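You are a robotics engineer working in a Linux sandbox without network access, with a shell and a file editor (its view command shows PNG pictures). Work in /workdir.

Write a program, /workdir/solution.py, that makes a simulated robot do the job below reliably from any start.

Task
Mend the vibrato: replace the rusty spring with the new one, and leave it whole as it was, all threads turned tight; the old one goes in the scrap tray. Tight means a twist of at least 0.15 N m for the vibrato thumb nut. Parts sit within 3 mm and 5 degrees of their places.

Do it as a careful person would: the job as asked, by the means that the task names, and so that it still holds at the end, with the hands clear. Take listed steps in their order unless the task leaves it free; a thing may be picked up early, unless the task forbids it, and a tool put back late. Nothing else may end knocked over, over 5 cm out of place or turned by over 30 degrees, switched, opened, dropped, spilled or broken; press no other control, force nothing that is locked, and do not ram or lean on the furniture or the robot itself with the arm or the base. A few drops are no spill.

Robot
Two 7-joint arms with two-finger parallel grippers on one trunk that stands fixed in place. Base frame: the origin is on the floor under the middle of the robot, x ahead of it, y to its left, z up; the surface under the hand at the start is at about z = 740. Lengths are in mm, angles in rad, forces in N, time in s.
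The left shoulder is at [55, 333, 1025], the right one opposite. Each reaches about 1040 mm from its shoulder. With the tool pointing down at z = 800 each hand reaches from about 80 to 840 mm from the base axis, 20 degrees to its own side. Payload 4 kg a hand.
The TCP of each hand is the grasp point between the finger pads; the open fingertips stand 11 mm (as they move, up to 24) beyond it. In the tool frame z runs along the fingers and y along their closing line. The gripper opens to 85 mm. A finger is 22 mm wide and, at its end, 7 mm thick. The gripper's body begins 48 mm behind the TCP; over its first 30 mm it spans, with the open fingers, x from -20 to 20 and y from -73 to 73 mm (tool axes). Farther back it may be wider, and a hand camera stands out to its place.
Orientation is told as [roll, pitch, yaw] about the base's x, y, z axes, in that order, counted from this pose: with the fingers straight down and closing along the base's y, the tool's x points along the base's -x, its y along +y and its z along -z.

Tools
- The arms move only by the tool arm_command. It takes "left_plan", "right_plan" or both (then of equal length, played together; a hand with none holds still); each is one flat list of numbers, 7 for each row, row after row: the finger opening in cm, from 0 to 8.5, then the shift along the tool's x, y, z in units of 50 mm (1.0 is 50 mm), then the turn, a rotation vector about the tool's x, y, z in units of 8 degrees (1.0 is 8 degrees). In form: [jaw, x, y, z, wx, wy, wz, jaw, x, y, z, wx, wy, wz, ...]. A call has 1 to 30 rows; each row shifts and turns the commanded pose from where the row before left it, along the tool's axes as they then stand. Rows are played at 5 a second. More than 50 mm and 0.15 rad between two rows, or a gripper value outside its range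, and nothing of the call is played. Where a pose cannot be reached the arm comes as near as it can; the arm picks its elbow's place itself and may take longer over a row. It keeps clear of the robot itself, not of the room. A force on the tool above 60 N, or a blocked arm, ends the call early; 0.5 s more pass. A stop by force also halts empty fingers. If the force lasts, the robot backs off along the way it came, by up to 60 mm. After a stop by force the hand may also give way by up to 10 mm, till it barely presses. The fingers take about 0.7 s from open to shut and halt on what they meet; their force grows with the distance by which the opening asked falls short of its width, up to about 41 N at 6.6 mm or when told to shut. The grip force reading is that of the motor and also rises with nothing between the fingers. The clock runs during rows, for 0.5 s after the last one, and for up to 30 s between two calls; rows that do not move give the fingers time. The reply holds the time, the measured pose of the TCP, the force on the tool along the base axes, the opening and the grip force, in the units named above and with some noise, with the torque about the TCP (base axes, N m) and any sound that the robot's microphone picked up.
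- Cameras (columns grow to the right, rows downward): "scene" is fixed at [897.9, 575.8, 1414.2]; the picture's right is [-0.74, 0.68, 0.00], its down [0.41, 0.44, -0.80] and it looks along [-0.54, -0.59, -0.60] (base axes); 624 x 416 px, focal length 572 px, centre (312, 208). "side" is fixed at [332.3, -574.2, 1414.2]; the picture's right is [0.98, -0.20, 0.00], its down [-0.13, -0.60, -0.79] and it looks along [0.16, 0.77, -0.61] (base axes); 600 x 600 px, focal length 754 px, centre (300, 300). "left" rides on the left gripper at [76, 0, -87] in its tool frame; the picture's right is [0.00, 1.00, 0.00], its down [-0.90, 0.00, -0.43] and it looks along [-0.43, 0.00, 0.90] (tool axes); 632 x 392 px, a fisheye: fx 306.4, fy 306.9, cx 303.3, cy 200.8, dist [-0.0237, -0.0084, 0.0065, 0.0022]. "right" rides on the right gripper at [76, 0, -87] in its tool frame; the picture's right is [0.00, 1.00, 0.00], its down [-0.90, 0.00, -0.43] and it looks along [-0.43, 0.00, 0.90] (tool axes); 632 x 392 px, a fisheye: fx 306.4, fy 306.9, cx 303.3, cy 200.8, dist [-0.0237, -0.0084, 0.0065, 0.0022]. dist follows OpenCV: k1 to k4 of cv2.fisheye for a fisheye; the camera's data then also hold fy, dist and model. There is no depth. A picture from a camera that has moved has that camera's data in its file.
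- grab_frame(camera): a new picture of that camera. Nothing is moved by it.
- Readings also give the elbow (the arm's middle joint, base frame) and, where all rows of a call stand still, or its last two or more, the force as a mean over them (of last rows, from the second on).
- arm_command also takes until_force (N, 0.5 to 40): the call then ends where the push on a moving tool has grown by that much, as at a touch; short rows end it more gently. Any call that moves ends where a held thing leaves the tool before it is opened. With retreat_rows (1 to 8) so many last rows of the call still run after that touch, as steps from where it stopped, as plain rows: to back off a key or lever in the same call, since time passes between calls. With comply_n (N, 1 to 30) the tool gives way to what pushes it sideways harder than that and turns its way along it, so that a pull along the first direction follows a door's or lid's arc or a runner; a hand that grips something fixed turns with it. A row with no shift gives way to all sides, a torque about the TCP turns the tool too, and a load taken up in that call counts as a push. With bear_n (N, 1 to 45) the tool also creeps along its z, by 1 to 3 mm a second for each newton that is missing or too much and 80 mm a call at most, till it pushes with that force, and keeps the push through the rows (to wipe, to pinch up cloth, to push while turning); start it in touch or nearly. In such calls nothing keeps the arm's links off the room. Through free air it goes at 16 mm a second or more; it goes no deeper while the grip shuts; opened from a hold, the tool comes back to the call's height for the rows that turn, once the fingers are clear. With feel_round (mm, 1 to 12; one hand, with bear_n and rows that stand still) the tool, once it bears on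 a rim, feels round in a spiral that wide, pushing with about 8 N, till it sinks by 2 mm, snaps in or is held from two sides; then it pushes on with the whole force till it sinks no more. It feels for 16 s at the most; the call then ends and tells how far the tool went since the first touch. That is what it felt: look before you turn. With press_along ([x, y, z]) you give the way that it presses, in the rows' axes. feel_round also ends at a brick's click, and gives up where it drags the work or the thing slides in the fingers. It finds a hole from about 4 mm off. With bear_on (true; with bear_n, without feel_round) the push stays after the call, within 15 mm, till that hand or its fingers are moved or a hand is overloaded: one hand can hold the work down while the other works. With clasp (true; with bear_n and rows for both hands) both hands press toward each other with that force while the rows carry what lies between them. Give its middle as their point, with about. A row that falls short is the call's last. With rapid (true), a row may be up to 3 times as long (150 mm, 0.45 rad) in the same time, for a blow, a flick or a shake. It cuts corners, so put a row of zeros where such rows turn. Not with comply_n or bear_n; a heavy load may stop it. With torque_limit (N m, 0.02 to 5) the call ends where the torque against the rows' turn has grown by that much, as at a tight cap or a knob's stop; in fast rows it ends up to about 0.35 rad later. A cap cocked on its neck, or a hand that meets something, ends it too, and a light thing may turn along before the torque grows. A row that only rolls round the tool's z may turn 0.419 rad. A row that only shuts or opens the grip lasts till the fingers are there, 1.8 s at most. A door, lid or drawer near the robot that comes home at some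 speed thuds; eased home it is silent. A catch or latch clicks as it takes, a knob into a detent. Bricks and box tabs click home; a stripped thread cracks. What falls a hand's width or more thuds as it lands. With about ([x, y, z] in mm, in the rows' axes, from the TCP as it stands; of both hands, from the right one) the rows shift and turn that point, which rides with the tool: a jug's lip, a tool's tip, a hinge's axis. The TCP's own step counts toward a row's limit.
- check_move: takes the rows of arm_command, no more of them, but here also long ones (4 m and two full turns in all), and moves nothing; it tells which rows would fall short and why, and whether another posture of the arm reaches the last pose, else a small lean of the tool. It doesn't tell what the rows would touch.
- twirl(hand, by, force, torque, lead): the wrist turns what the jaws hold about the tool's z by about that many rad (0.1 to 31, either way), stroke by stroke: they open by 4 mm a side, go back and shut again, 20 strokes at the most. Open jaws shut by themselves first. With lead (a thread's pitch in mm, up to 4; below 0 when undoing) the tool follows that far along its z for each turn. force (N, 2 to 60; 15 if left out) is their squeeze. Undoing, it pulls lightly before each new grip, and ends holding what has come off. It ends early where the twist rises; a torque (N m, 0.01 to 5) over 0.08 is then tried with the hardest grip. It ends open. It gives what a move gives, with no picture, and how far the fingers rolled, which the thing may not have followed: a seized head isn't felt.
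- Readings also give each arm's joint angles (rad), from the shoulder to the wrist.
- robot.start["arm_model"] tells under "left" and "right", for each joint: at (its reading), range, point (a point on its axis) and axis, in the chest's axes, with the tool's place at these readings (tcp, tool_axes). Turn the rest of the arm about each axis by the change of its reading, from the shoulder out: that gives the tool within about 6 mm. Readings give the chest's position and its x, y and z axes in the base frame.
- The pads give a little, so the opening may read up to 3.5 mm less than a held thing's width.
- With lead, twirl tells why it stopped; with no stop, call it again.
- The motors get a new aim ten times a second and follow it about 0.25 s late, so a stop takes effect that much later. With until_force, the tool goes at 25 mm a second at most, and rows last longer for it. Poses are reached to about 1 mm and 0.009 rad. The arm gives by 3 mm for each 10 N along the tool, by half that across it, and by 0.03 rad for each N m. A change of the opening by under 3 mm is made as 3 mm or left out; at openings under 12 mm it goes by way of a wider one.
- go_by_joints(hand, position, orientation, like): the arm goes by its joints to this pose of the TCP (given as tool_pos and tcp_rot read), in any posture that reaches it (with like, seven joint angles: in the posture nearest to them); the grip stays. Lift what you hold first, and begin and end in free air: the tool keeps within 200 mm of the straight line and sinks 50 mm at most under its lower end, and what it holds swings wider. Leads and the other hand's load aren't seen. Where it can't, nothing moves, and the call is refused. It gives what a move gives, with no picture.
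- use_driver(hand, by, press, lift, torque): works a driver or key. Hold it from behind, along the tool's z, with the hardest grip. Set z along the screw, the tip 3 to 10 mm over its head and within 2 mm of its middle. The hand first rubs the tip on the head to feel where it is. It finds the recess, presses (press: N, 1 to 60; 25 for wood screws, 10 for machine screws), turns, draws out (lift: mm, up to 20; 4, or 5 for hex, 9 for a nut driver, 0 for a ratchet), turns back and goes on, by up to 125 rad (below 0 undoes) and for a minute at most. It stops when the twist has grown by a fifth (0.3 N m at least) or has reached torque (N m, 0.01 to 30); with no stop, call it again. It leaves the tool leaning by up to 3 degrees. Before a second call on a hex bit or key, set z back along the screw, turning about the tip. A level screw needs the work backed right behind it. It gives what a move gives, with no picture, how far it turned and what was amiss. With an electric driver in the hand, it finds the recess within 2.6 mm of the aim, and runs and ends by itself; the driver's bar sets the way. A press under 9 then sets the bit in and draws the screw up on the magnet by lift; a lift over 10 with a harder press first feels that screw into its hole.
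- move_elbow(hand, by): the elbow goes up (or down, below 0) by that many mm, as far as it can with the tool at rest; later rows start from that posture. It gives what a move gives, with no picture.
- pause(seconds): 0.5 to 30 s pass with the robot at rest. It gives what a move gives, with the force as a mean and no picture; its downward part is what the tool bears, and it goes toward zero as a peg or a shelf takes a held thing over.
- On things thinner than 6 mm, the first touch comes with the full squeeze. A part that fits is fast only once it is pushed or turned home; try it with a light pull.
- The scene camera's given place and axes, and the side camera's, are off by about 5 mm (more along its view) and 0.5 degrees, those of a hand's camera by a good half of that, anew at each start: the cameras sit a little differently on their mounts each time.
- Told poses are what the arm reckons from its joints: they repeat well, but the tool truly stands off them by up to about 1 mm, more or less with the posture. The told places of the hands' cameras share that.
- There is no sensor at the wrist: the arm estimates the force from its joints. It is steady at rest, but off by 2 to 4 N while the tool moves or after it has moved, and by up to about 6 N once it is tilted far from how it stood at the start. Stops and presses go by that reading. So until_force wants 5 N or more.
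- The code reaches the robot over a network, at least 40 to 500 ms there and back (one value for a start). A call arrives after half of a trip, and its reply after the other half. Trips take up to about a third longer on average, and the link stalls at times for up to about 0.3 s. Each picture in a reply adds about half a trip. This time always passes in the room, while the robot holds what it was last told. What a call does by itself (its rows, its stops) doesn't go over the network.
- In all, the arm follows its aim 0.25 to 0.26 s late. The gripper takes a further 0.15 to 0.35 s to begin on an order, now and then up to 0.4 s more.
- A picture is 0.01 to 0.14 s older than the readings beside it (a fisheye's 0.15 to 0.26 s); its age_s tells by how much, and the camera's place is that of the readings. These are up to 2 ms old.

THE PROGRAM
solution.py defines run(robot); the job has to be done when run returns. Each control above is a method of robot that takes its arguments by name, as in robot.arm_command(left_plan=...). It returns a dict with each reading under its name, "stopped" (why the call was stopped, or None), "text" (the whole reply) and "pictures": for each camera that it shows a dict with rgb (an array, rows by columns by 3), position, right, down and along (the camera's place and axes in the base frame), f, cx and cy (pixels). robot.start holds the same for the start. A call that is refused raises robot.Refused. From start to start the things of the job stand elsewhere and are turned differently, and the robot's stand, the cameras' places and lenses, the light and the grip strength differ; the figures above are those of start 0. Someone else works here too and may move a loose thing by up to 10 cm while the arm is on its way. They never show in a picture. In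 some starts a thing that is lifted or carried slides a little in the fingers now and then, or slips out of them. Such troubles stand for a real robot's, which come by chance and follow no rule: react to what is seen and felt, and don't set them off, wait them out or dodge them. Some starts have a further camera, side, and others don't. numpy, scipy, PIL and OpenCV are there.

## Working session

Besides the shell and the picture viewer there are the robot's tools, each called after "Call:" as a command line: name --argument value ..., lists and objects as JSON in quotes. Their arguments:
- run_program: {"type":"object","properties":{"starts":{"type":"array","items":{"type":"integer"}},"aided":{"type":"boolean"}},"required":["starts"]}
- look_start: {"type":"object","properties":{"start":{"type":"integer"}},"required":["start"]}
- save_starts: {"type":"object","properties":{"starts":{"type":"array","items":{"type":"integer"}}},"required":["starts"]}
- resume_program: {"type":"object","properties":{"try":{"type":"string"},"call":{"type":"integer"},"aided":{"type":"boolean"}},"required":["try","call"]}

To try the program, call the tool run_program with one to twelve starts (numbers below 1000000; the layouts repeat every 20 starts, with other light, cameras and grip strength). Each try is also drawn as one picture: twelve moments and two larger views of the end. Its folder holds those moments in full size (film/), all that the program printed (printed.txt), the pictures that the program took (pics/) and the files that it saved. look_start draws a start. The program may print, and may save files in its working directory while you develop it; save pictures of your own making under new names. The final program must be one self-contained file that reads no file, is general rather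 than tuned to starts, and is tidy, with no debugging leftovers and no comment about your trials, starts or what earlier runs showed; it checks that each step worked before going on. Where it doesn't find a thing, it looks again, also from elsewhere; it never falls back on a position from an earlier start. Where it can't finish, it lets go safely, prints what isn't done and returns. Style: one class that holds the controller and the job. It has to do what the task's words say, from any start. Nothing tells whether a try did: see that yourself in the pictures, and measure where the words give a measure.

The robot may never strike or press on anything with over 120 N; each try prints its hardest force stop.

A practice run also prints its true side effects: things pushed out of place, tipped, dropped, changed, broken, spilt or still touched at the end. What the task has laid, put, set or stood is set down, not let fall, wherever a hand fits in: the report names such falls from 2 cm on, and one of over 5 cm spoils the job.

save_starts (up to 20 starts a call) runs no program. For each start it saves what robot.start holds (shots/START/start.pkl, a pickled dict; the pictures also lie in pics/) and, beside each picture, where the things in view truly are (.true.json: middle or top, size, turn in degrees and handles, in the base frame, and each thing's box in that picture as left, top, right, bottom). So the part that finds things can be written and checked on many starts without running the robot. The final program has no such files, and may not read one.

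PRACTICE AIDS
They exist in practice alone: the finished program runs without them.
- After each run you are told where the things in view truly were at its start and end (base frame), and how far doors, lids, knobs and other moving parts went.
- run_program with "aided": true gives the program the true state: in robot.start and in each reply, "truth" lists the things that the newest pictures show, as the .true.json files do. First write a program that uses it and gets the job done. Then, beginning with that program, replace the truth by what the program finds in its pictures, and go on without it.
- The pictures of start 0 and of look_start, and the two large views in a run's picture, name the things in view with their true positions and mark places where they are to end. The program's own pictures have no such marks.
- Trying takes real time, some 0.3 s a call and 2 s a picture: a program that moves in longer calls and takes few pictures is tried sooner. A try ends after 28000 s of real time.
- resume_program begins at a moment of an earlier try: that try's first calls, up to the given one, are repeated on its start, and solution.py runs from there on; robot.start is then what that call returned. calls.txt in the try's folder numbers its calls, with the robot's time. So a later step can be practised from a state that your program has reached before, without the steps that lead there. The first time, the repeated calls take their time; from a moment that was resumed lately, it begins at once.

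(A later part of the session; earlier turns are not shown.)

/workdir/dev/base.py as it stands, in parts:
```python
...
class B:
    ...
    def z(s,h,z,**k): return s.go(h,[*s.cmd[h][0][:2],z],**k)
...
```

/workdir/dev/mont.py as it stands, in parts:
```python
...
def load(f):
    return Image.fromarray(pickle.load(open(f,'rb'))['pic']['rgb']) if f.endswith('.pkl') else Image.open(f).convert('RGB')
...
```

View /tmp/a.png

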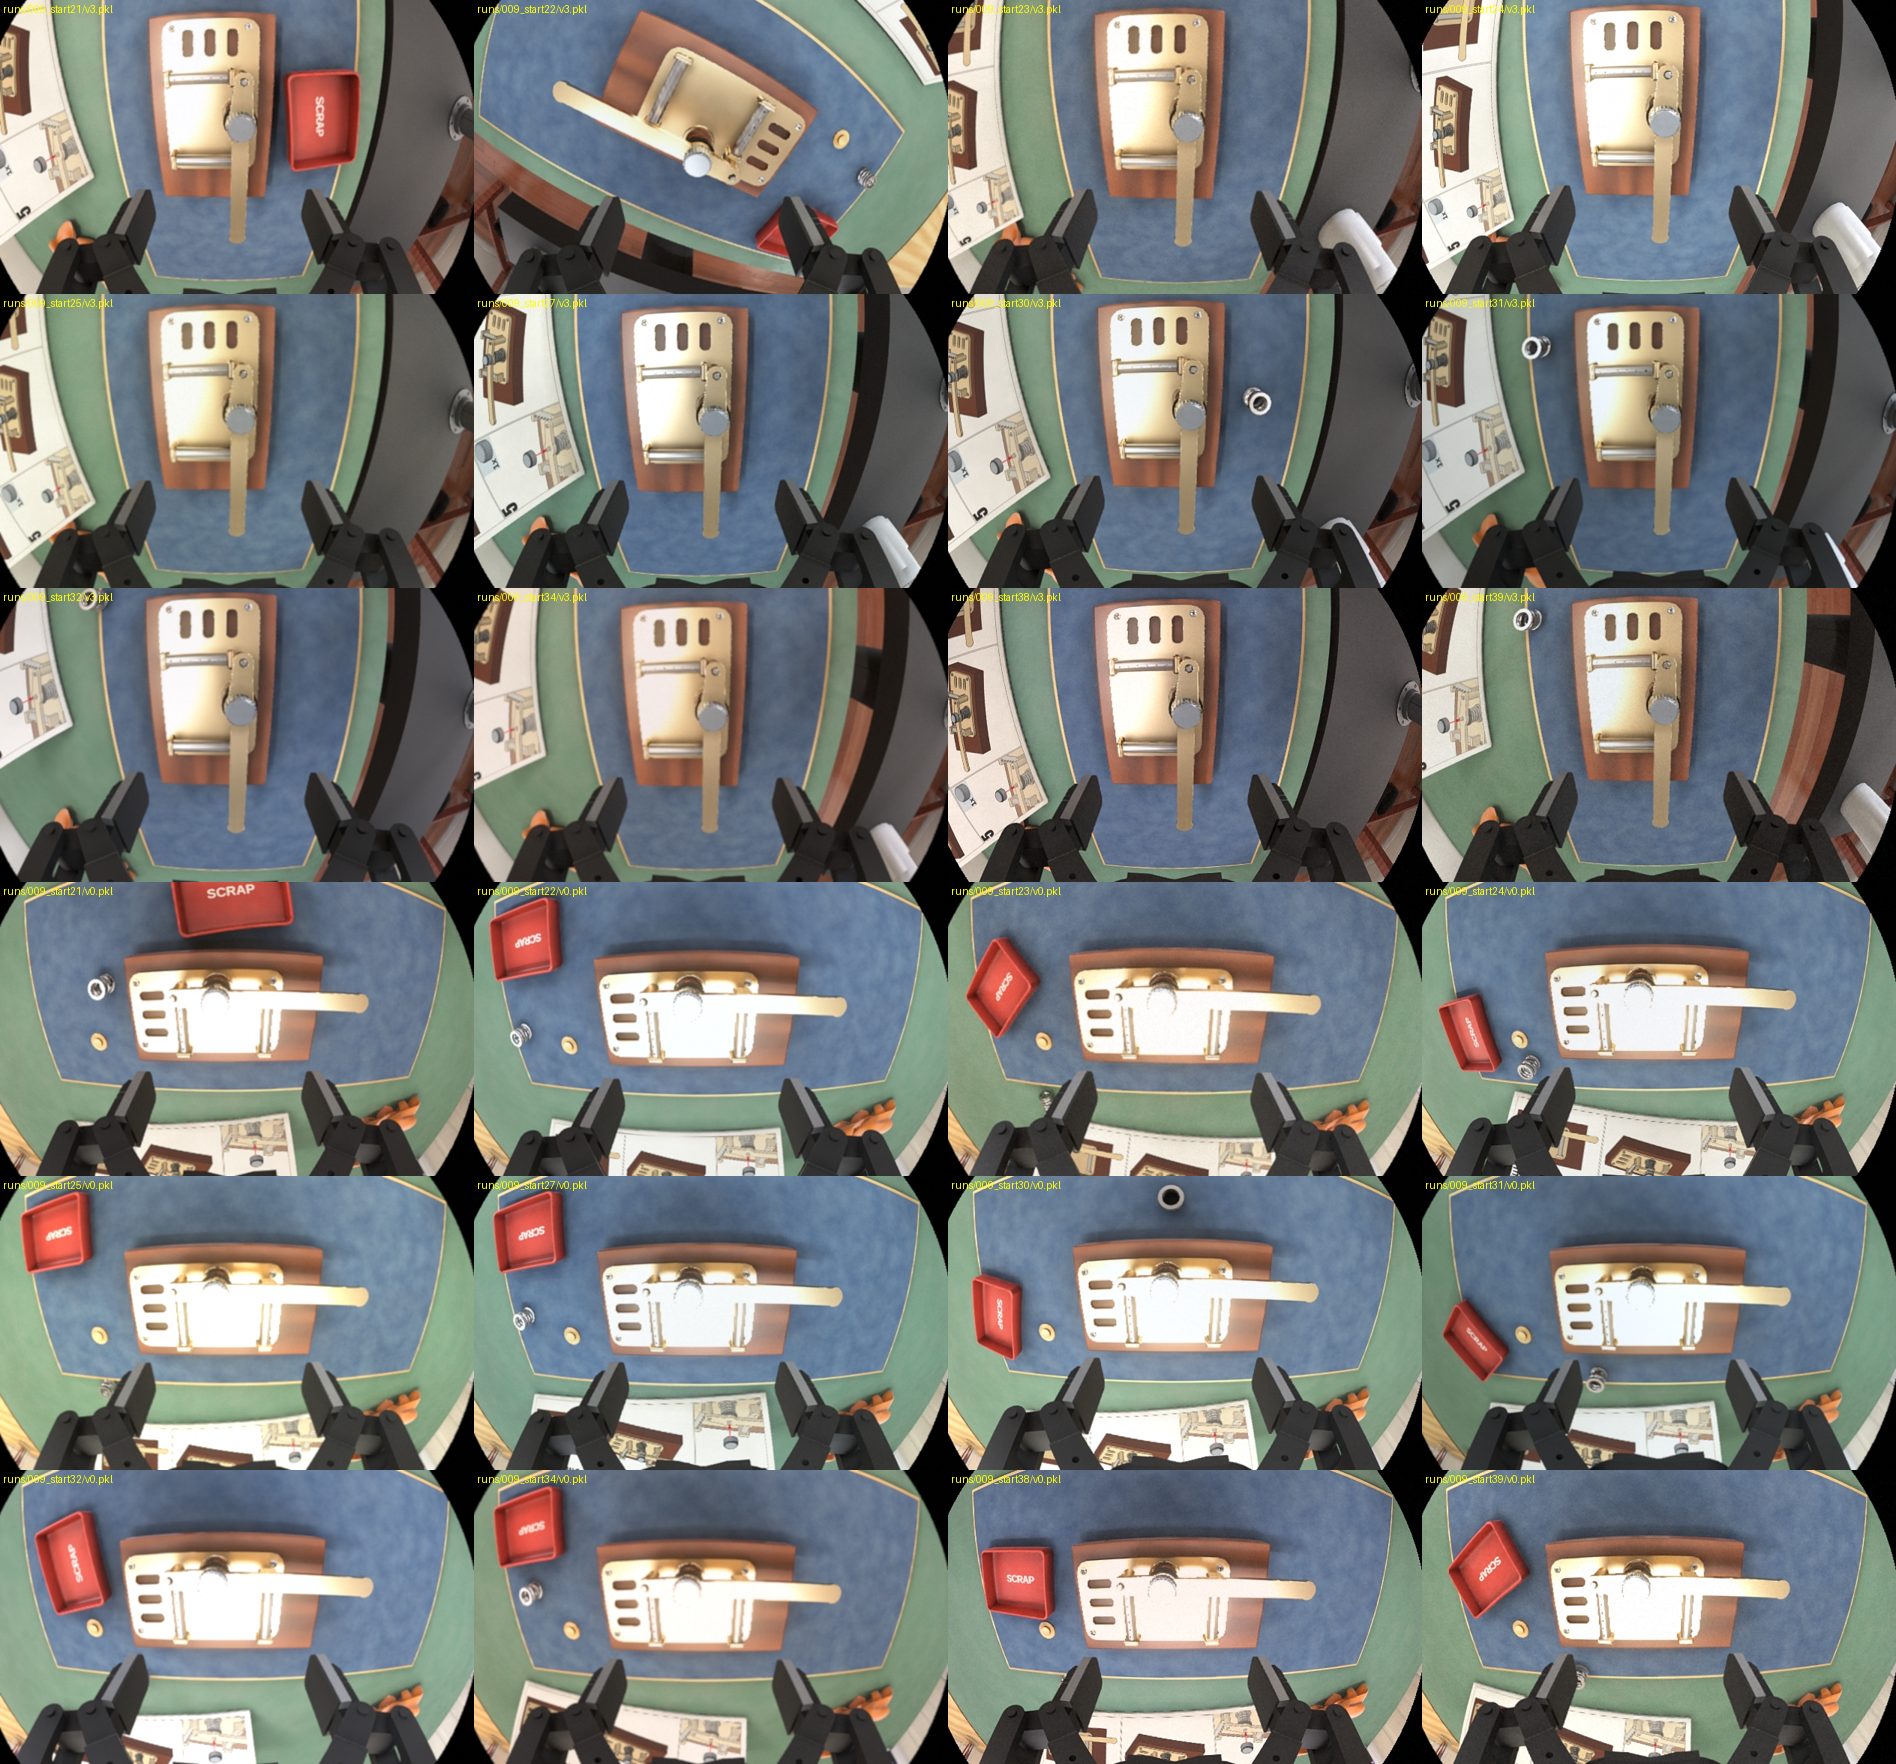

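```bash
cd /workdir; cat > /tmp/q.py <<'E'
import pickle,numpy as np,glob
for s in range(20):
    st=pickle.load(open(f'shots/{s}/start.pkl','rb'))
    print(s,st['left_tool_pos'],st['left_joint angles'],'|',st['right_tool_pos'],st['right_joint angles'],st['chest position'])
print(st['arm_model']['right']); print({k:v for k,v in st['pictures']['right'].items() if k!='rgb'})
print([j['range'] for j in st['arm_model']['left']['joints']] if 'joints' in st['arm_model']['left'] else '')
for d in sorted(glob.glob('runs/009*')):
    out=[]
    for f in ['p3']+[f'q{i}{c}' for i in range(3) for c in 'abc']:
        try: o=pickle.load(open(f'{d}/{f}.pkl','rb'))
        except: continue
        t=[t for t in o['truth'] if t['name']=='spring']
        if t: out.append(' '.join('%.0f'%v for v in (np.array(t[0]['centre'])-o['read']['right_tool_pos']))+'/%d'%t[0]['tilt'])
    print(d[-2:],' | '.join(out))
E
python /tmp/q.py
```

```text
0 [414.1, 352.1, 1102.1] [-1.049, 0.625, -1.745, 1.546, 0.62, 1.691, 2.491] | [538.1, -75.7, 1015.4] [0.264, 0.625, -0.44, 1.138, 0.255, 1.431, 2.477] [-0.1, 0.0, 1024.7]
1 [511.1, 186.4, 1010.5] [-0.241, 0.586, -0.939, 1.415, 0.473, 1.374, 2.429] | [501.1, -209.1, 1012.2] [-0.368, 0.607, -1.091, 1.466, 0.541, 1.395, 2.4] [-0.0, -0.0, 1024.7]
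2 [485.6, 396.8, 1001.6] [0.161, 0.342, 0.44, 1.614, -0.154, 1.22, -2.831] | [438.0, -139.9, 1046.7] [-0.026, 0.36, -0.696, 1.504, 0.23, 1.361, 2.456] [-0.1, 0.0, 1024.7]
3 [521.0, 348.9, 1044.2] [0.648, 0.546, 1.169, 1.428, -0.499, 1.491, -2.637] | [532.8, -106.9, 1008.1] [0.126, 0.607, -0.579, 1.236, 0.323, 1.389, 2.461] [0.0, -0.0, 1024.9]
4 [480.7, 253.0, 1027.5] [-0.302, 0.386, -0.691, 1.536, 0.251, 1.311, 2.723] | [450.8, -89.2, 1028.3] [0.204, 0.429, -0.529, 1.433, 0.218, 1.339, 2.4] [0.0, -0.0, 1024.9]
5 [440.3, 134.5, 1101.3] [0.087, 0.323, -0.559, 1.344, 0.169, 1.522, 2.51] | [472.2, -269.7, 1049.9] [-0.628, 0.538, -1.26, 1.511, 0.518, 1.466, 2.498] [0.1, 0.1, 1024.8]
6 [519.3, 278.9, 1043.3] [-0.525, 0.611, -1.145, 1.375, 0.553, 1.496, 2.555] | [435.0, -149.7, 1061.3] [-0.045, 0.332, -0.688, 1.489, 0.211, 1.398, 2.489] [0.0, 0.0, 1024.9]
7 [432.3, 154.7, 1074.2] [-0.014, 0.302, -0.621, 1.47, 0.176, 1.428, 2.532] | [498.7, -216.0, 1036.9] [-0.326, 0.517, -0.949, 1.424, 0.419, 1.412, 2.517] [-0.1, 0.2, 1024.8]
8 [528.6, 127.6, 1022.3] [0.056, 0.581, -0.641, 1.25, 0.339, 1.415, 2.475] | [420.0, -186.5, 1098.9] [-0.351, 0.309, -0.997, 1.468, 0.257, 1.504, 2.503] [-0.1, -0.1, 1024.9]
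9 [444.4, 117.2, 1106.0] [0.237, 0.33, -0.394, 1.293, 0.126, 1.541, 2.525] | [462.7, -285.2, 1059.6] [-0.73, 0.6, -1.438, 1.518, 0.595, 1.539, 2.438] [0.0, -0.0, 1024.8]
10 [456.5, 294.5, 1061.4] [-0.726, 0.464, -1.241, 1.536, 0.438, 1.457, 2.611] | [508.6, -191.5, 1038.7] [-0.188, 0.513, -0.808, 1.363, 0.367, 1.419, 2.531] [-0.1, -0.0, 1024.7]
11 [499.8, 212.9, 1039.1] [-0.304, 0.511, -0.923, 1.41, 0.407, 1.417, 2.524] | [479.3, -255.8, 1049.7] [-0.428, 0.417, -0.897, 1.484, 0.328, 1.398, 2.658] [-0.1, 0.0, 1024.8]
12 [505.8, 199.9, 1023.0] [-0.202, 0.503, -0.784, 1.422, 0.356, 1.36, 2.548] | [481.5, -252.3, 1066.1] [-0.538, 0.524, -1.19, 1.429, 0.485, 1.508, 2.508] [-0.0, 0.1, 1024.8]
13 [539.7, 68.7, 1092.7] [0.326, 0.618, -0.396, 0.888, 0.229, 1.67, 2.512] | [439.0, -320.2, 1095.1] [-0.897, 0.538, -1.524, 1.499, 0.538, 1.609, 2.546] [0.2, -0.0, 1024.9]
14 [444.5, 117.4, 1050.5] [0.056, 0.393, -0.665, 1.442, 0.243, 1.389, 2.414] | [478.9, -257.3, 1014.4] [-0.595, 0.632, -1.304, 1.566, 0.614, 1.417, 2.384] [0.0, 0.0, 1024.6]
15 [432.0, 157.3, 1105.6] [-0.01, 0.284, -0.611, 1.386, 0.162, 1.52, 2.55] | [436.3, -145.4, 1106.7] [0.033, 0.307, -0.599, 1.353, 0.171, 1.534, 2.525] [0.1, -0.1, 1024.9]
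16 [478.7, 256.7, 1009.9] [-0.291, 0.387, -0.656, 1.585, 0.244, 1.255, 2.735] | [442.9, -123.8, 1080.7] [0.161, 0.335, -0.48, 1.379, 0.154, 1.464, 2.506] [0.0, -0.0, 1024.9]
17 [516.5, 169.0, 1043.6] [-0.028, 0.497, -0.614, 1.3, 0.281, 1.428, 2.573] | [483.2, -248.5, 1076.4] [-0.52, 0.522, -1.189, 1.395, 0.482, 1.539, 2.508] [0.1, 0.1, 1024.8]
18 [442.0, 128.6, 1049.8] [0.066, 0.361, -0.6, 1.47, 0.206, 1.374, 2.464] | [499.1, -215.1, 1033.0] [-0.3, 0.501, -0.894, 1.433, 0.391, 1.391, 2.541] [-0.0, -0.0, 1024.6]
19 [485.8, 243.3, 1016.8] [-0.358, 0.45, -0.838, 1.536, 0.342, 1.307, 2.621] | [440.6, -131.6, 1076.2] [-0.003, 0.363, -0.707, 1.407, 0.234, 1.457, 2.445] [0.1, 0.0, 1024.7]
{'at': [-0.00297, 0.36233, -0.70651, 1.40621, 0.23353, 1.4577, 2.44433], 'range': [[-3.05433, 3.05433], [-2.19911, 2.19911], [-3.05433, 3.05433], [0.03491, 2.53073], [-3.05433, 3.05433], [-2.04204, 2.04204], [-3.05433, 3.05433]], 'point': [[60.0, -330.0, -128.4], [60.0, -335.4, 0.0], [134.5, -342.0, 196.7], [205.3, -337.3, 394.9], [360.2, -199.5, 372.9], [440.7, -131.7, 360.9], [440.6, -131.6, 193.4]], 'axis': [[0.0, 0.0, 1.0], [0.003, 1.0, 0.0], [-0.3545, 0.0011, -0.9351], [-0.6047, 0.7625, 0.2301], [-0.7616, -0.6381, 0.1128], [-0.6422, 0.7666, 0.0002], [0.0001, -0.0002, 1.0]], 'slides': [False, False, False, False, False, False, False], 'tcp': [440.6, -131.6, 51.4], 'tool_axes': [[-1.0, -0.0001, 0.0001], [-0.0001, 1.0, 0.0002], [-0.0001, 0.0002, -1.0]]}
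{'position': array([ 364.4, -130.6, 1163. ]), 'right': array([-6.e-04,  1.e+00, -7.e-04]), 'down': array([9.032e-01, 8.000e-04, 4.293e-01]), 'along': array([ 4.293e-01, -4.000e-04, -9.032e-01]), 'f': 306.4, 'cx': 303.3, 'cy': 200.8, 'fy': 306.9, 'dist': array([-0.0237, -0.0084,  0.0065,  0.0022]), 'model': 'fisheye', 'age_s': 0.234}

21 0 1 -20/0 | -0 1 -20/0 | 1 1 -20/0 | -0 1 -20/0 | -0 0 -20/0 | 0 1 -19/0 | 0 1 -20/0 | -0 1 -20/0 | -0 1 -20/0 | 0 1 -20/0
22 14 -269 -60/0 | 14 -268 -124/0 | -23 -241 -123/0 | -72 -176 -124/0
23 
24 -0 -0 -20/0 | -1 -0 -21/0 | 0 -0 -20/0 | -0 0 -21/0 | -1 0 -21/0 | -0 -0 -20/0 | -1 -0 -20/0 | 0 0 -20/0 | -0 -1 -20/0 | 0 -0 -22/0
25 0 0 -25/0 | 0 0 -26/0 | 1 -0 -26/0 | 70 4 -138/90
27 0 1 -20/0 | -1 1 -20/0 | 0 0 -20/0 | 0 1 -20/0 | -0 1 -20/0 | 0 1 -20/0 | -0 2 -20/0 | -0 1 -20/0 | 0 1 -20/0 | -1 1 -20/0
30 -0 -0 -20/0 | -0 -1 -20/0 | 0 -1 -19/0 | 0 -0 -20/0 | 0 0 -19/0 | -1 -1 -20/0 | 1 -0 -20/0 | -0 -0 -19/0 | 0 -0 -19/0 | -0 -1 -21/0
31 0 -8 -20/0 | -0 -8 -20/0 | 0 -9 -20/0 | 1 -8 -20/0 | 0 -8 -20/0 | 1 -8 -20/0 | 0 -8 -20/0 | 0 -8 -20/0 | 0 -9 -20/0 | 1 -8 -20/0
32 0 -0 -20/1 | 0 0 -19/1 | 0 0 -19/1 | -0 0 -20/1 | 0 0 -20/1 | 0 -0 -20/1 | -1 0 -20/1 | -0 -0 -19/1 | 1 -0 -19/1 | -0 0 -20/0
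34 -0 -0 -20/0 | -1 0 -21/0 | -0 0 -20/0 | -0 0 -20/0 | -0 -0 -20/0 | 0 -0 -20/0 | -0 0 -20/0 | -1 0 -20/0 | 0 -0 -20/0 | -0 1 -20/0
38 -0 0 -26/1 | -0 0 -27/1 | 0 -0 -26/1 | 1 -0 -26/1 | 1 0 -26/1 | 0 -0 -27/1 | 0 0 -26/1 | 0 -0 -26/3 | 0 0 -26/4 | -0 0 -26/4
39 0 0 -19/0 | 0 0 -19/0 | 0 -0 -19/0 | 0 0 -19/0 | -0 0 -20/0 | 0 0 -20/0 | 0 0 -20/0 | 0 1 -19/0 | -0 0 -20/0 | 0 0 -19/0
```

```bash
cd /workdir; cat > dev/vis.py <<'E'
import numpy as np, cv2, pickle
from scipy.spatial.transform import Rotation as Rot
def load(f):
    o=pickle.load(open(f,'rb')); o['T']={t['name']:t for t in o.get('truth') or []}; return o
def project(pic,P,mount=np.zeros(6)):
    R=np.column_stack([pic['right'],pic['down'],pic['along']])
    q=((P-pic['position'])@R-mount[:3])@Rot.from_rotvec(mount[3:]).as_matrix()
    r=np.hypot(q[...,0],q[...,1])+1e-9; t=np.arctan2(r,q[...,2]); k=pic['dist']; t2=t*t
    d=t*(1+t2*(k[0]+t2*(k[1]+t2*(k[2]+t2*k[3]))))/r
    return np.stack([pic['f']*q[...,0]*d+pic['cx'],pic['fy']*q[...,1]*d+pic['cy']],-1)
def rect(pic,c,x0,x1,y0,y1,z,s,mount=np.zeros(6),grid=10):
    X,Y=np.meshgrid(np.arange(x0,x1,1/s),np.arange(y1,y0,-1/s))
    uv=project(pic,np.stack([X+c[0],Y+c[1],X*0+z],-1),mount).astype(np.float32)
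    im=cv2.remap(pic['rgb'],uv[...,0],uv[...,1],cv2.INTER_CUBIC)
    for x in range(int(np.ceil(x0/grid))*grid,x1,grid):
        for y in range(int(np.ceil(y0/grid))*grid,y1,grid):
            cv2.circle(im,(int((x-x0)*s),int((y1-y)*s)),2 if x and y else 3,(255,0,255) if x%50 or y%50 else (0,255,0),-1)
    return im
E
cat > /tmp/q.py <<'E'
import sys; sys.path.insert(0,'dev')
from vis import *
o=[load(f'runs/009_start27/v{i}.pkl') for i in (2,3)]
S=o[0]['T']['vibrato thumb nut']['centre']
ims=[rect(p['pic'],S,-50,100,-110,150,z,4) for p,z in((o[0],786),(o[1],786),(o[1],827))]
cv2.imwrite('/tmp/a.png',np.hstack(ims)[...,::-1])
E
python /tmp/q.py
```

```text
(no output)
```

View /tmp/a.png

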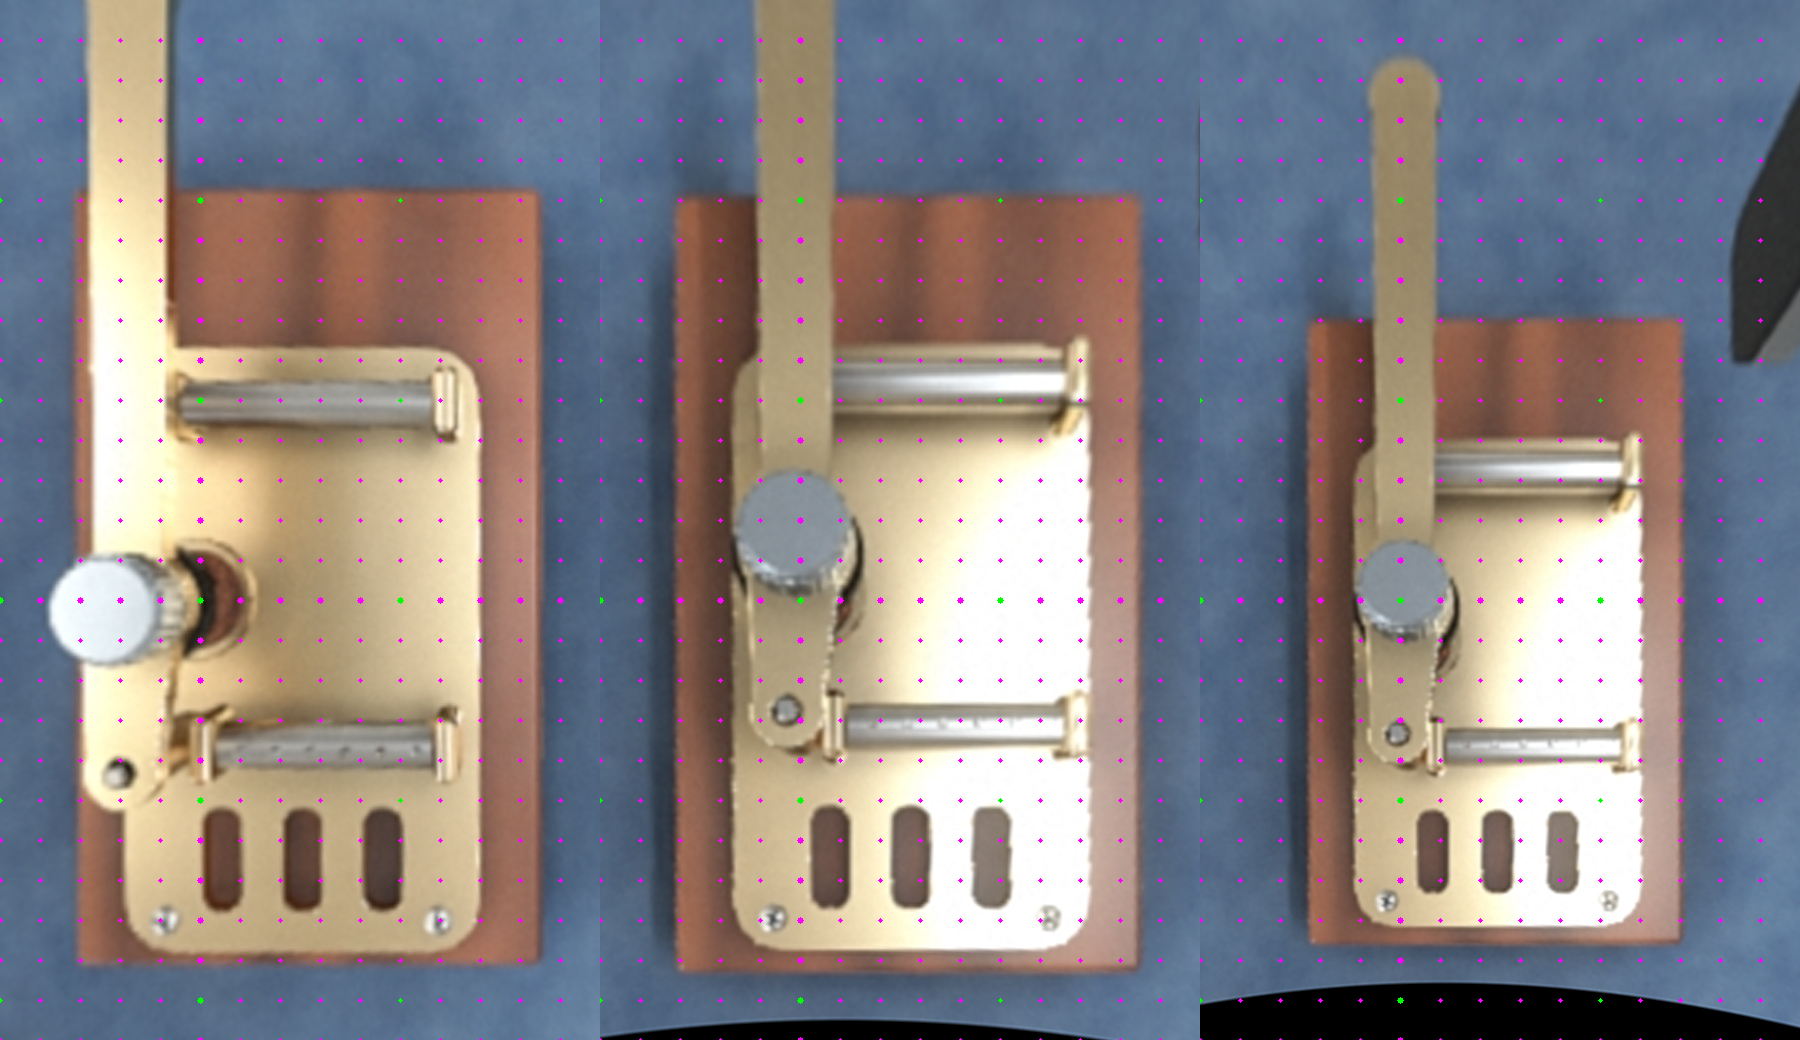

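```bash
cd /workdir; cat > dev/fitdims.py <<'E'
import sys,glob; sys.path.insert(0,'dev')
from vis import *
from scipy.optimize import least_squares
def rbox(cx,cy,hx,hy,r,nx,ny,nc):
    P=[];N=[]
    for s in(1,-1):
        for t in np.linspace(-1,1,ny+2)[1:-1]: P.append((s*hx,t*(hy-r)));N.append((s,0))
        for t in np.linspace(-1,1,nx+2)[1:-1]: P.append((t*(hx-r),s*hy));N.append((0,s))
    for a in (np.arange(4*nc)+.5)/(4*nc)*2*np.pi if nc else []:
        n=np.array([np.cos(a),np.sin(a)]);P.append(np.sign(n)*[hx-r,hy-r]+r*n);N.append(n)
    return np.array(P)+[cx,cy],np.array(N,float)
names=dict(bx=26,by=5,bz=783,bz0=753,px=26,py=-12.5,phx=45,phy=76,pr=12,pz=789,sx=26,sy=-65,sd=20,shx=5,shy=13,sr=4.5,hx=0,hw=7.5,hs=0,hend=129,hr=8,nr=11,bhx=60,bhy=100)
def shapes(d):
    out=[(*rbox(d['bx'],d['by'],d['bhx'],d['bhy'],2,20,32,0),d['bz0'],d['bz'],'warm',1)]
    out.append((*rbox(d['px'],d['py'],d['phx'],d['phy'],d['pr'],12,24,4),d['bz'],d['pz'],'bright',1))
    for k in(-1,0,1):
        P,N=rbox(d['sx']+k*d['sd'],d['sy'],d['shx'],d['shy'],d['sr'],0,4,2); out.append((P,-N,d['bz'],d['pz'],'bright',1))
    y=np.linspace(60,115,14)
    for s in(1,-1): out.append((np.c_[d['hx']+s*d['hw']+d['hs']*(y-60)/100,y],np.tile([s,0.],(14,1)),821,827,'bright',1))
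    a=np.linspace(0,np.pi,9);N=np.c_[np.cos(a),np.sin(a)]; out.append((N*d['hr']+[d['hx']+d['hs']*.7,d['hend']],N,821,827,'bright',1))
    a=np.linspace(0,2*np.pi,24,endpoint=False);N=np.c_[np.cos(a),np.sin(a)]; out.append((N*d['nr'],N,827,839,'cool',1))
    return out
def feats(pic):
    im=cv2.GaussianBlur(pic['rgb'].astype(np.float32),(0,0),.7)
    return dict(warm=im[...,0]-im[...,2],cool=im[...,2]-im[...,0],bright=im[...,1].copy())
def world(d,S,side):
    W=np.vstack([np.c_[P,np.zeros(len(P))] for P,*_ in shapes(d)]); z=np.vstack([np.tile([z0,z1],(len(P),1)) for P,N,z0,z1,*_ in shapes(d)])
    W[:,2]=np.where(side,z[:,0],z[:,1]); return W+S
data=[]
for dd in sorted(glob.glob('runs/009*')):
    vs=[load(f'{dd}/v{i}.pkl') for i in range(5)]
    if dd.endswith('22'): vs=vs[:3]
    S=np.array(vs[0]['T']['vibrato thumb nut']['centre'])*[1,1,0]
    data.append((dd,S,[dict(pic=v['pic'],f=feats(v['pic'])) for v in vs]))
d=dict(names); keys=[k for k in d if k not in('bz0',)]
M=np.zeros((len(data),10))
def place(W,S,m): return (W-S)@Rot.from_euler('z',m[9]).as_matrix().T+S+m[6:9]
for it,L in enumerate([10,7,5,4,3,3]):
    sh=shapes(d); N=np.vstack([s[1] for s in sh]); N3=np.c_[N,0*N[:,0]]; ft=np.concatenate([[s[4]]*len(s[0]) for s in sh]); gid=np.concatenate([[i]*len(s[0]) for i,s in enumerate(sh)])
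    obs=[]
    for j,(dd,S,vs) in enumerate(data):
        for v in vs:
            W=world(d,S,np.zeros(len(N),bool)); side=((v['pic']['position']-W)*N3).sum(1)>0
            W=place(world(d,S,side),S,M[j]); u=project(v['pic'],W,M[j,:6]); t=project(v['pic'],W+np.c_[-N[:,1],N[:,0],0*N[:,0]]*.5,M[j,:6])-u
            n=np.c_[-t[:,1],t[:,0]]; n/=np.linalg.norm(n,axis=1)[:,None]; n*=np.sign(((project(v['pic'],W+N3*.5,M[j,:6])-u)*n).sum(1))[:,None]
            s=np.arange(-L-1,L+1.01,.5); g=(u[:,None]+n[:,None]*s[None,:,None]).astype(np.float32)
            prof=np.zeros(g.shape[:2])
            for k in v['f']: prof[ft==k]=cv2.remap(v['f'][k],g[ft==k,:,0],g[ft==k,:,1],cv2.INTER_LINEAR,borderValue=np.nan)
            gr=np.nan_to_num(prof[:,:-4]-prof[:,4:]); i=gr[:,1:-1].argmax(1)+1; r=np.arange(len(i)); a,b,c=gr[r,i-1],gr[r,i],gr[r,i+1]
            ok=(b>12)&(b>=a)&(b>=c); off=s[i+2]+.25*(a-c)/np.minimum(a-2*b+c,-1e-6)
            obs.append((j,v['pic'],side,ok,u+n*off[:,None],n))
    def res(x,split=False):
        dd=dict(d); dd.update(zip(keys,x[:len(keys)])); m=x[len(keys):].reshape(-1,10); out=[]
        sh=shapes(dd); W0=np.vstack([P for P,*_ in sh]); z=np.vstack([np.tile([z0,z1],(len(P),1)) for P,N,z0,z1,*_ in sh])
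        for j,pic,side,ok,e,n in obs:
            W=np.c_[W0,np.where(side,z[:,0],z[:,1])]+data[j][1]
            out.append(((project(pic,place(W,data[j][1],m[j])[ok],m[j,:6])-e[ok])*n[ok]).sum(1))
        if split: return out
        return np.concatenate(out+[(m/[6,6,6,.02,.02,.02,1,1,1,.004]).ravel()*.3,(x[:len(keys)]-[names[k] for k in keys])*.03])
    x=np.r_[[d[k] for k in keys],M.ravel()]
    for _ in range(4):
        r=res(x); J=np.array([(res(x+1e-4*e)-r)/1e-4 for e in np.eye(len(x))]).T if _==0 else J
        w=1/(1+(r/(L/6))**2); x=x-np.linalg.solve(J.T@(J*w[:,None]),J.T@(r*w))
    d.update(zip(keys,x[:len(keys)])); M=x[len(keys):].reshape(-1,10)
    print(L,np.median(abs(res(x))),{k:round(float(v),2) for k,v in d.items()} if it>3 else '')
np.set_printoptions(precision=2,suppress=True,linewidth=150)
print(M*[1,1,1,57.3,57.3,57.3,1,1,1,57.3])
R=res(x,True)
for g in np.unique(gid):
    r=np.concatenate([rr[gid[o[3]]==g] for rr,o in zip(R,obs)]); print(g,len(r),np.median(r).round(2),np.median(abs(r)).round(2))
ims=[]
for rr,(j,pic,side,ok,e,n) in list(zip(R,obs))[:4]:
    im=cv2.resize(pic['rgb'],None,fx=2.5,fy=2.5,interpolation=cv2.INTER_CUBIC)[:800,350:1250].copy()
    for p,q in zip(e[ok],rr): cv2.circle(im,(int((p[0]+.5)*2.5-350),int((p[1]+.5)*2.5)),2,(0,255,0) if abs(q)<.5 else (255,0,0),-1)
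    ims.append(im)
cv2.imwrite('/tmp/a.png',np.vstack([np.hstack(ims[:2]),np.hstack(ims[2:])])[...,::-1])
E
time python dev/fitdims.py
```

```text
10 0.4119723948888617 
7 0.37249862056210353 
5 0.3472555047160037 
4 0.3282530815794147 
3 0.2987338092144091 {'bx': 26.09, 'by': 5.1, 'bz': 783.37, 'bz0': 753.0, 'px': 26.14, 'py': -12.42, 'phx': 43.52, 'phy': 74.17, 'pr': 12.6, 'pz': 790.53, 'sx': 26.19, 'sy': -64.72, 'sd': 20.03, 'shx': 5.07, 'shy': 13.81, 'sr': 5.29, 'hx': 0.06, 'hw': 7.48, 'hs': -0.34, 'hend': 127.75, 'hr': 8.55, 'nr': 9.89, 'bhx': 59.02, 'bhy': 98.4}
3 0.2929331993644194 {'bx': 26.08, 'by': 5.09, 'bz': 783.31, 'bz0': 753.0, 'px': 26.12, 'py': -12.45, 'phx': 43.56, 'phy': 74.24, 'pr': 12.64, 'pz': 790.5, 'sx': 26.17, 'sy': -64.72, 'sd': 20.04, 'shx': 5.07, 'shy': 13.72, 'sr': 5.24, 'hx': 0.02, 'hw': 7.5, 'hs': -0.31, 'hend': 127.74, 'hr': 8.64, 'nr': 9.94, 'bhx': 59.08, 'bhy': 98.48}
[[-0.63 -2.97 -0.83 -0.34  0.19 -0.19  0.95  0.21  0.04  0.24]
 [ 0.79 -4.7   6.22 -0.07 -0.14  0.6  -1.35 -0.43  0.16 -0.67]
 [ 0.85 -1.86  5.8  -0.1   0.06 -0.7   0.16  1.63 -0.27  0.21]
 [-1.35  0.    5.85 -0.4  -0.1  -0.26 -0.65 -1.4  -0.05  0.08]
 [-0.82 -2.47 -2.   -0.67  0.07  0.04  0.17  0.95  0.12  0.11]
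 [-1.12 -1.83 -0.51 -0.36  0.39  0.15  0.79 -0.4  -0.23  0.03]
 [-1.4   0.51  0.38 -0.6  -0.04  0.07 -0.09 -1.06 -0.37 -0.06]
 [-3.47 -0.12 -4.49 -0.05  0.26 -0.06 -1.16  0.68 -0.29  0.02]
 [ 0.34  1.15  7.22 -0.14 -0.   -0.06  0.56 -1.52  0.45 -0.01]
 [ 0.72 -2.71 -1.82 -0.14  0.24 -0.33 -0.45  0.36  0.6   0.14]
 [ 0.87 -1.11 -1.85 -0.19  0.01  0.25 -1.31  1.13  0.49  0.01]
 [-1.45 -1.73  1.05 -0.5   0.34  0.19 -1.39 -1.14 -3.35 -0.01]]
0 5703 -0.0 0.21
1 4578 -0.01 0.32
2 919 0.03 0.39
3 921 -0.01 0.37
4 911 0.18 0.45
5 664 0.03 0.35
6 716 0.02 0.3
7 382 0.01 0.3
8 939 0.02 0.66
real	0m8.140s
user	0m8.791s
sys	0m0.374s
```

View /tmp/a.png

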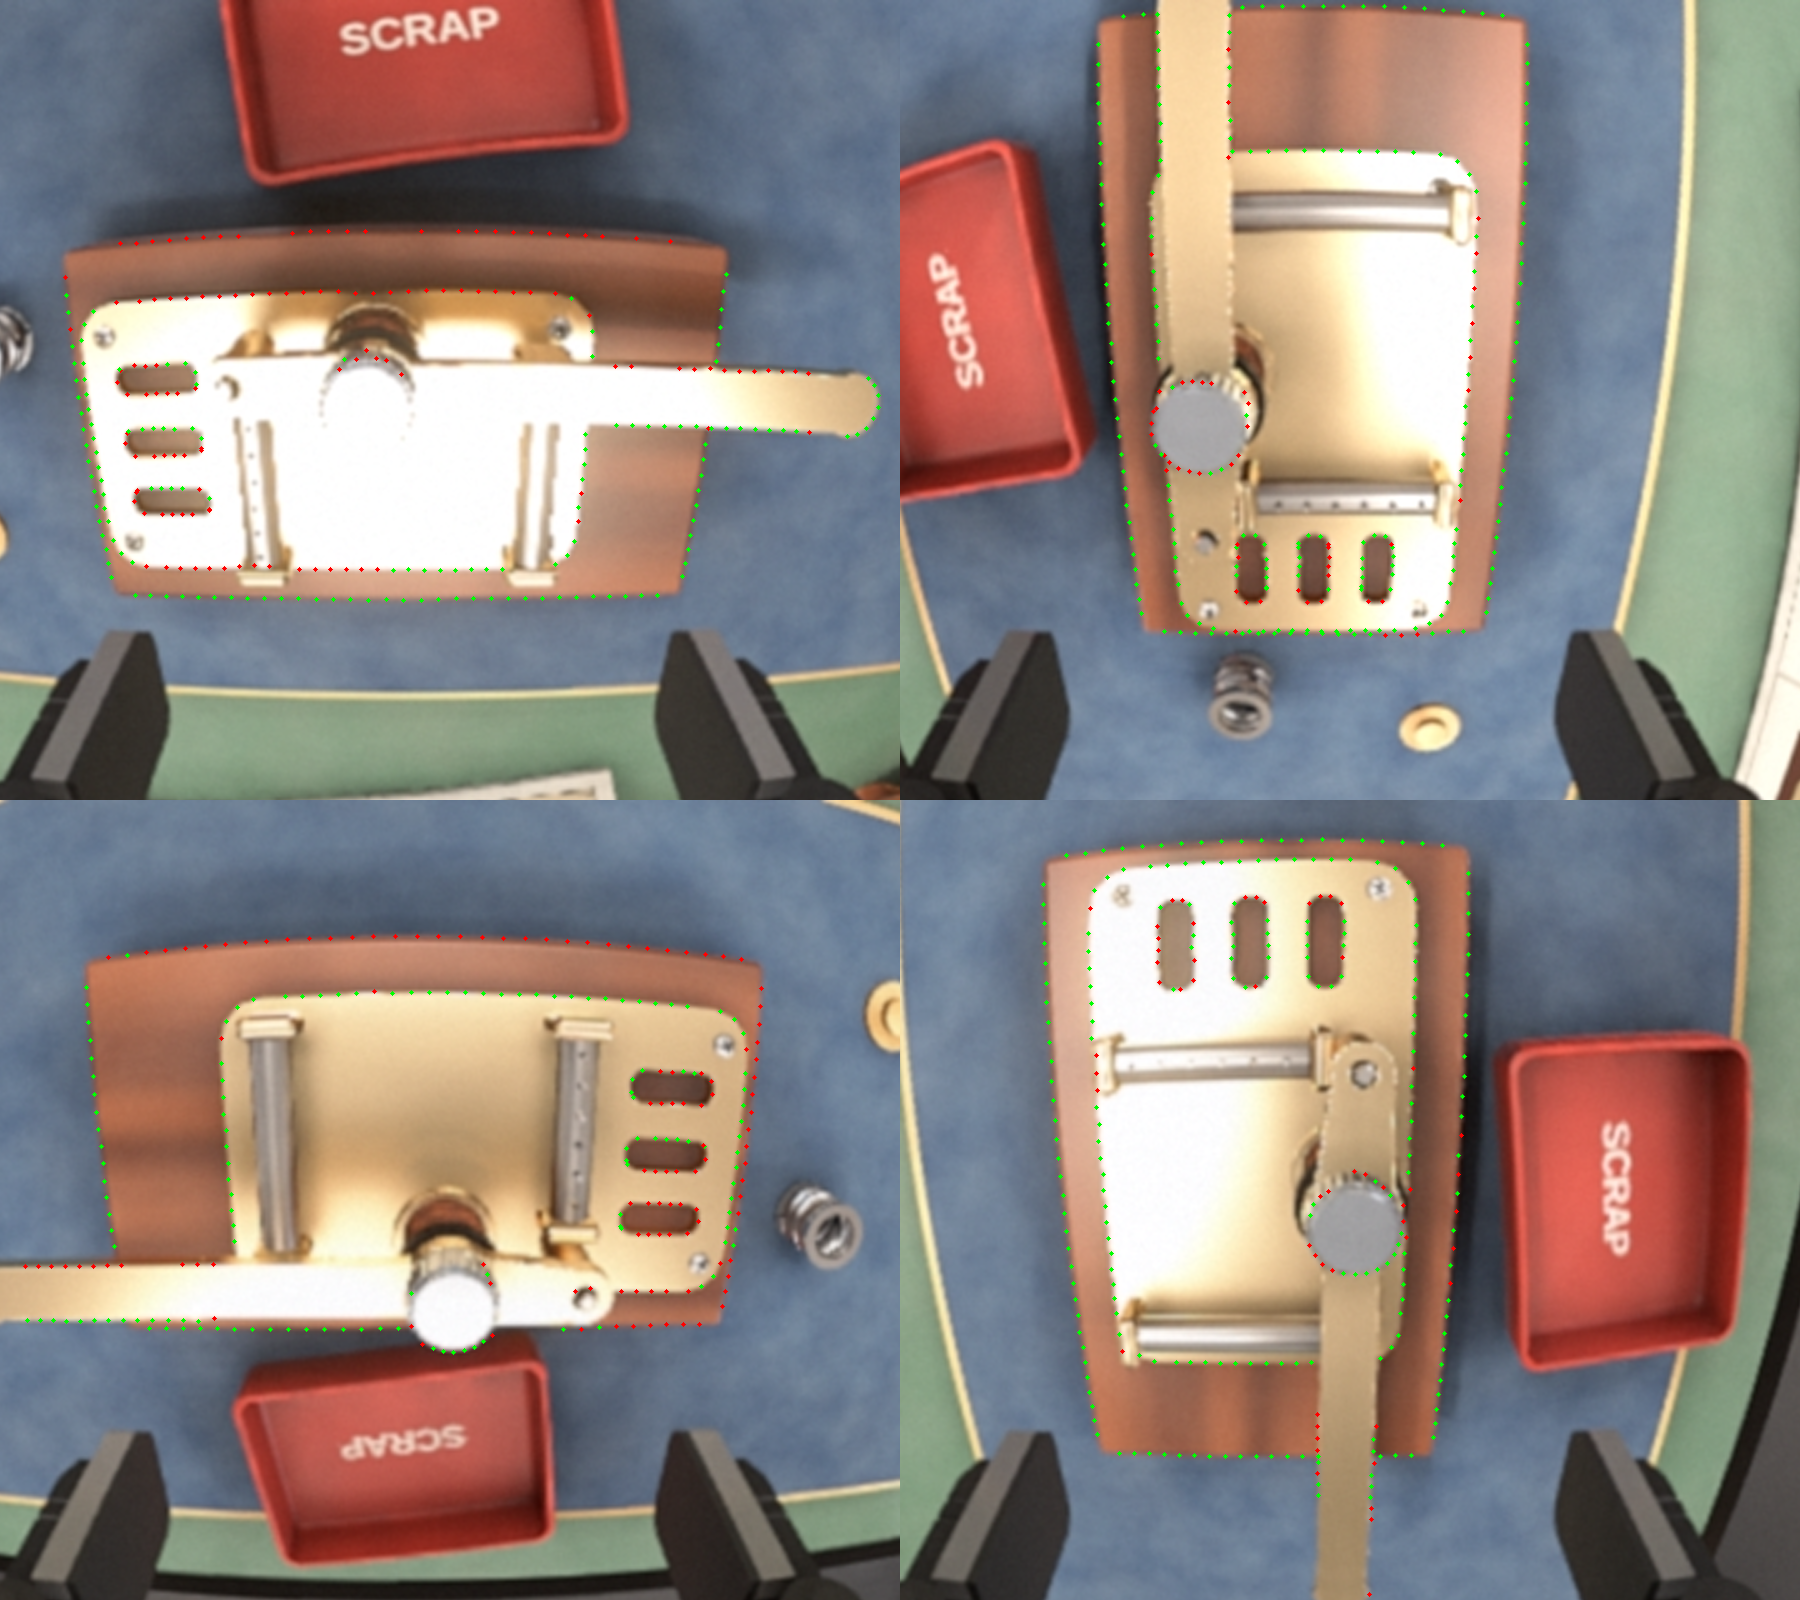

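```bash
cd /workdir; cat >> dev/fitdims.py <<'E'
pickle.dump((d,M,obs,[(a,b) for a,b,c in data],gid),open('/tmp/fit.pkl','wb'))
E
python dev/fitdims.py >/dev/null; cat > /tmp/q.py <<'E'
import sys; sys.path.insert(0,'dev')
src=open('dev/fitdims.py').read(); exec(src[:src.index('data=[]')])
d,M,obs,data,gid=pickle.load(open('/tmp/fit.pkl','rb'))
np.set_printoptions(precision=2,suppress=True,linewidth=170)
def place(W,S,m): return (W-S)@Rot.from_euler('z',m[3]).as_matrix().T+S+m[:3]
for j,(dd,S) in enumerate(data):
    O=[o for o in obs if o[0]==j]; Ws=[world(d,S,o[2]) for o in O]
    def res(x,mode):
        out=[]
        for k,((_,pic,side,ok,e,n),W) in enumerate(zip(O,Ws)):
            pic=dict(pic); m=x[:6]
            if mode==1: pic['f']*=1+x[10];pic['fy']*=1+x[10];pic['cx']+=x[11];pic['cy']+=x[12]
            if mode==2: m=m+x[13+6*k:19+6*k]
            ok=ok&(gid<8)
            out.append(((project(pic,place(W,S,x[6:10])[ok],m)-e[ok])*n[ok]).sum(1))
        return np.concatenate(out+[x/([6,6,6,.02,.02,.02,3,3,1,.02,.05,10,10]+[.5,.5,.5,.003,.003,.003]*5)*.3])
    line=dd[-2:]+' f %.1f %.1f %.1f age %.2f'%(O[0][1]['f'],O[0][1]['cx'],O[0][1]['cy'],O[0][1]['age_s'])
    for mode in(0,1,2):
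        r=least_squares(res,np.zeros(43),args=(mode,),loss='cauchy',f_scale=.5,x_scale='jac')
        line+=' | %.3f %s'%(np.median(abs(r.fun[:-43])),r.x[6:9])
        if mode==1: line+=str(r.x[10:13]*[100,1,1])
    print(line)
    if j<3: print(r.x[13:].reshape(-1,6)*[1,1,1,57,57,57])
E
python /tmp/q.py
```

```text
21 f 306.4 303.3 200.8 age 0.22 | 0.279 [0.94 0.2  0.03] | 0.278 [ 0.94  0.21 -0.01][ 0.26 -0.2  -3.93] | 0.230 [ 1.39 -0.42  0.03]
[[-0.04 -0.5  -0.19 -0.16 -0.16  0.06]
 [ 0.46  0.51  0.27  0.04  0.04 -0.04]
 [-0.85  0.03 -0.47  0.07  0.37  0.08]
 [ 0.11  0.25 -0.12  0.23 -0.13 -0.1 ]
 [-0.01 -2.09  1.02 -0.2   0.06 -0.  ]]
22 f 306.4 303.3 200.8 age 0.17 | 0.281 [-1.42 -0.47  0.14] | 0.276 [-1.41 -0.48  0.15][-0.43  0.3  -1.38] | 0.268 [-0.49 -0.24  0.16]
[[-0.02 -0.21 -0.2  -0.33 -0.04  0.1 ]
 [ 0.52  0.34  0.16  0.08  0.01 -0.05]
 [-0.47 -0.12  0.07  0.07  0.04 -0.04]
 [ 0.    0.    0.    0.    0.    0.  ]
 [ 0.    0.    0.    0.    0.    0.  ]]
23 f 306.4 303.3 200.8 age 0.23 | 0.327 [ 0.17  1.64 -0.28] | 0.315 [ 0.16  1.68 -0.27][ 0.44 -0.54 -4.39] | 0.216 [0.08 1.56 0.13]
[[-0.16 -0.49 -0.22  0.02 -0.03 -0.07]
 [ 0.54  0.56  0.26  0.04 -0.16 -0.07]
 [-0.59 -0.04 -0.64 -0.07  0.13  0.06]
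 [ 0.21  1.17  0.01  0.28 -0.1   0.01]
 [-0.02 -1.24  1.24 -0.19  0.2   0.07]]
24 f 306.4 303.3 200.8 age 0.22 | 0.243 [-0.65 -1.4  -0.07] | 0.234 [-0.65 -1.38 -0.09][ 0.65  0.29 -1.86] | 0.201 [-0.47 -1.74  0.11]
25 f 306.4 303.3 200.8 age 0.23 | 0.325 [0.17 0.93 0.12] | 0.305 [0.16 0.95 0.09][ 0.58 -0.33 -6.42] | 0.249 [ 0.09  1.02 -0.01]
27 f 306.4 303.3 200.8 age 0.19 | 0.276 [ 0.79 -0.4  -0.13] | 0.268 [ 0.79 -0.38 -0.13][ 0.4  -0.16 -2.97] | 0.223 [ 0.82 -0.59  0.  ]
30 f 306.4 303.3 200.8 age 0.18 | 0.260 [-0.09 -1.06 -0.38] | 0.252 [-0.09 -1.05 -0.33][ 0.12  0.07 -2.83] | 0.227 [ 0.04 -1.09  0.  ]
31 f 306.4 303.3 200.8 age 0.17 | 0.262 [-1.18  0.67 -0.25] | 0.249 [-1.18  0.68 -0.32][ 0.68 -0.05 -1.63] | 0.224 [-0.67  0.43 -0.09]
32 f 306.4 303.3 200.8 age 0.19 | 0.287 [ 0.56 -1.52  0.4 ] | 0.277 [ 0.55 -1.49  0.46][-0.05  0.   -2.9 ] | 0.208 [ 0.58 -1.46  0.11]
34 f 306.4 303.3 200.8 age 0.24 | 0.301 [-0.45  0.37  0.58] | 0.283 [-0.44  0.39  0.6 ][ 0.37  0.86 -5.7 ] | 0.233 [-0.11  0.66  0.  ]
38 f 306.4 303.3 200.8 age 0.24 | 0.249 [-1.31  1.12  0.45] | 0.230 [-1.31  1.13  0.38][ 0.96 -0.6  -2.62] | 0.226 [-0.82  0.79 -0.  ]
39 f 306.4 303.3 200.8 age 0.18 | 0.310 [-1.39 -1.13 -1.38] | 0.297 [-1.4  -1.1  -1.05][-0.28 -1.03 -3.96] | 0.219 [-1.06 -1.36 -0.04]
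```

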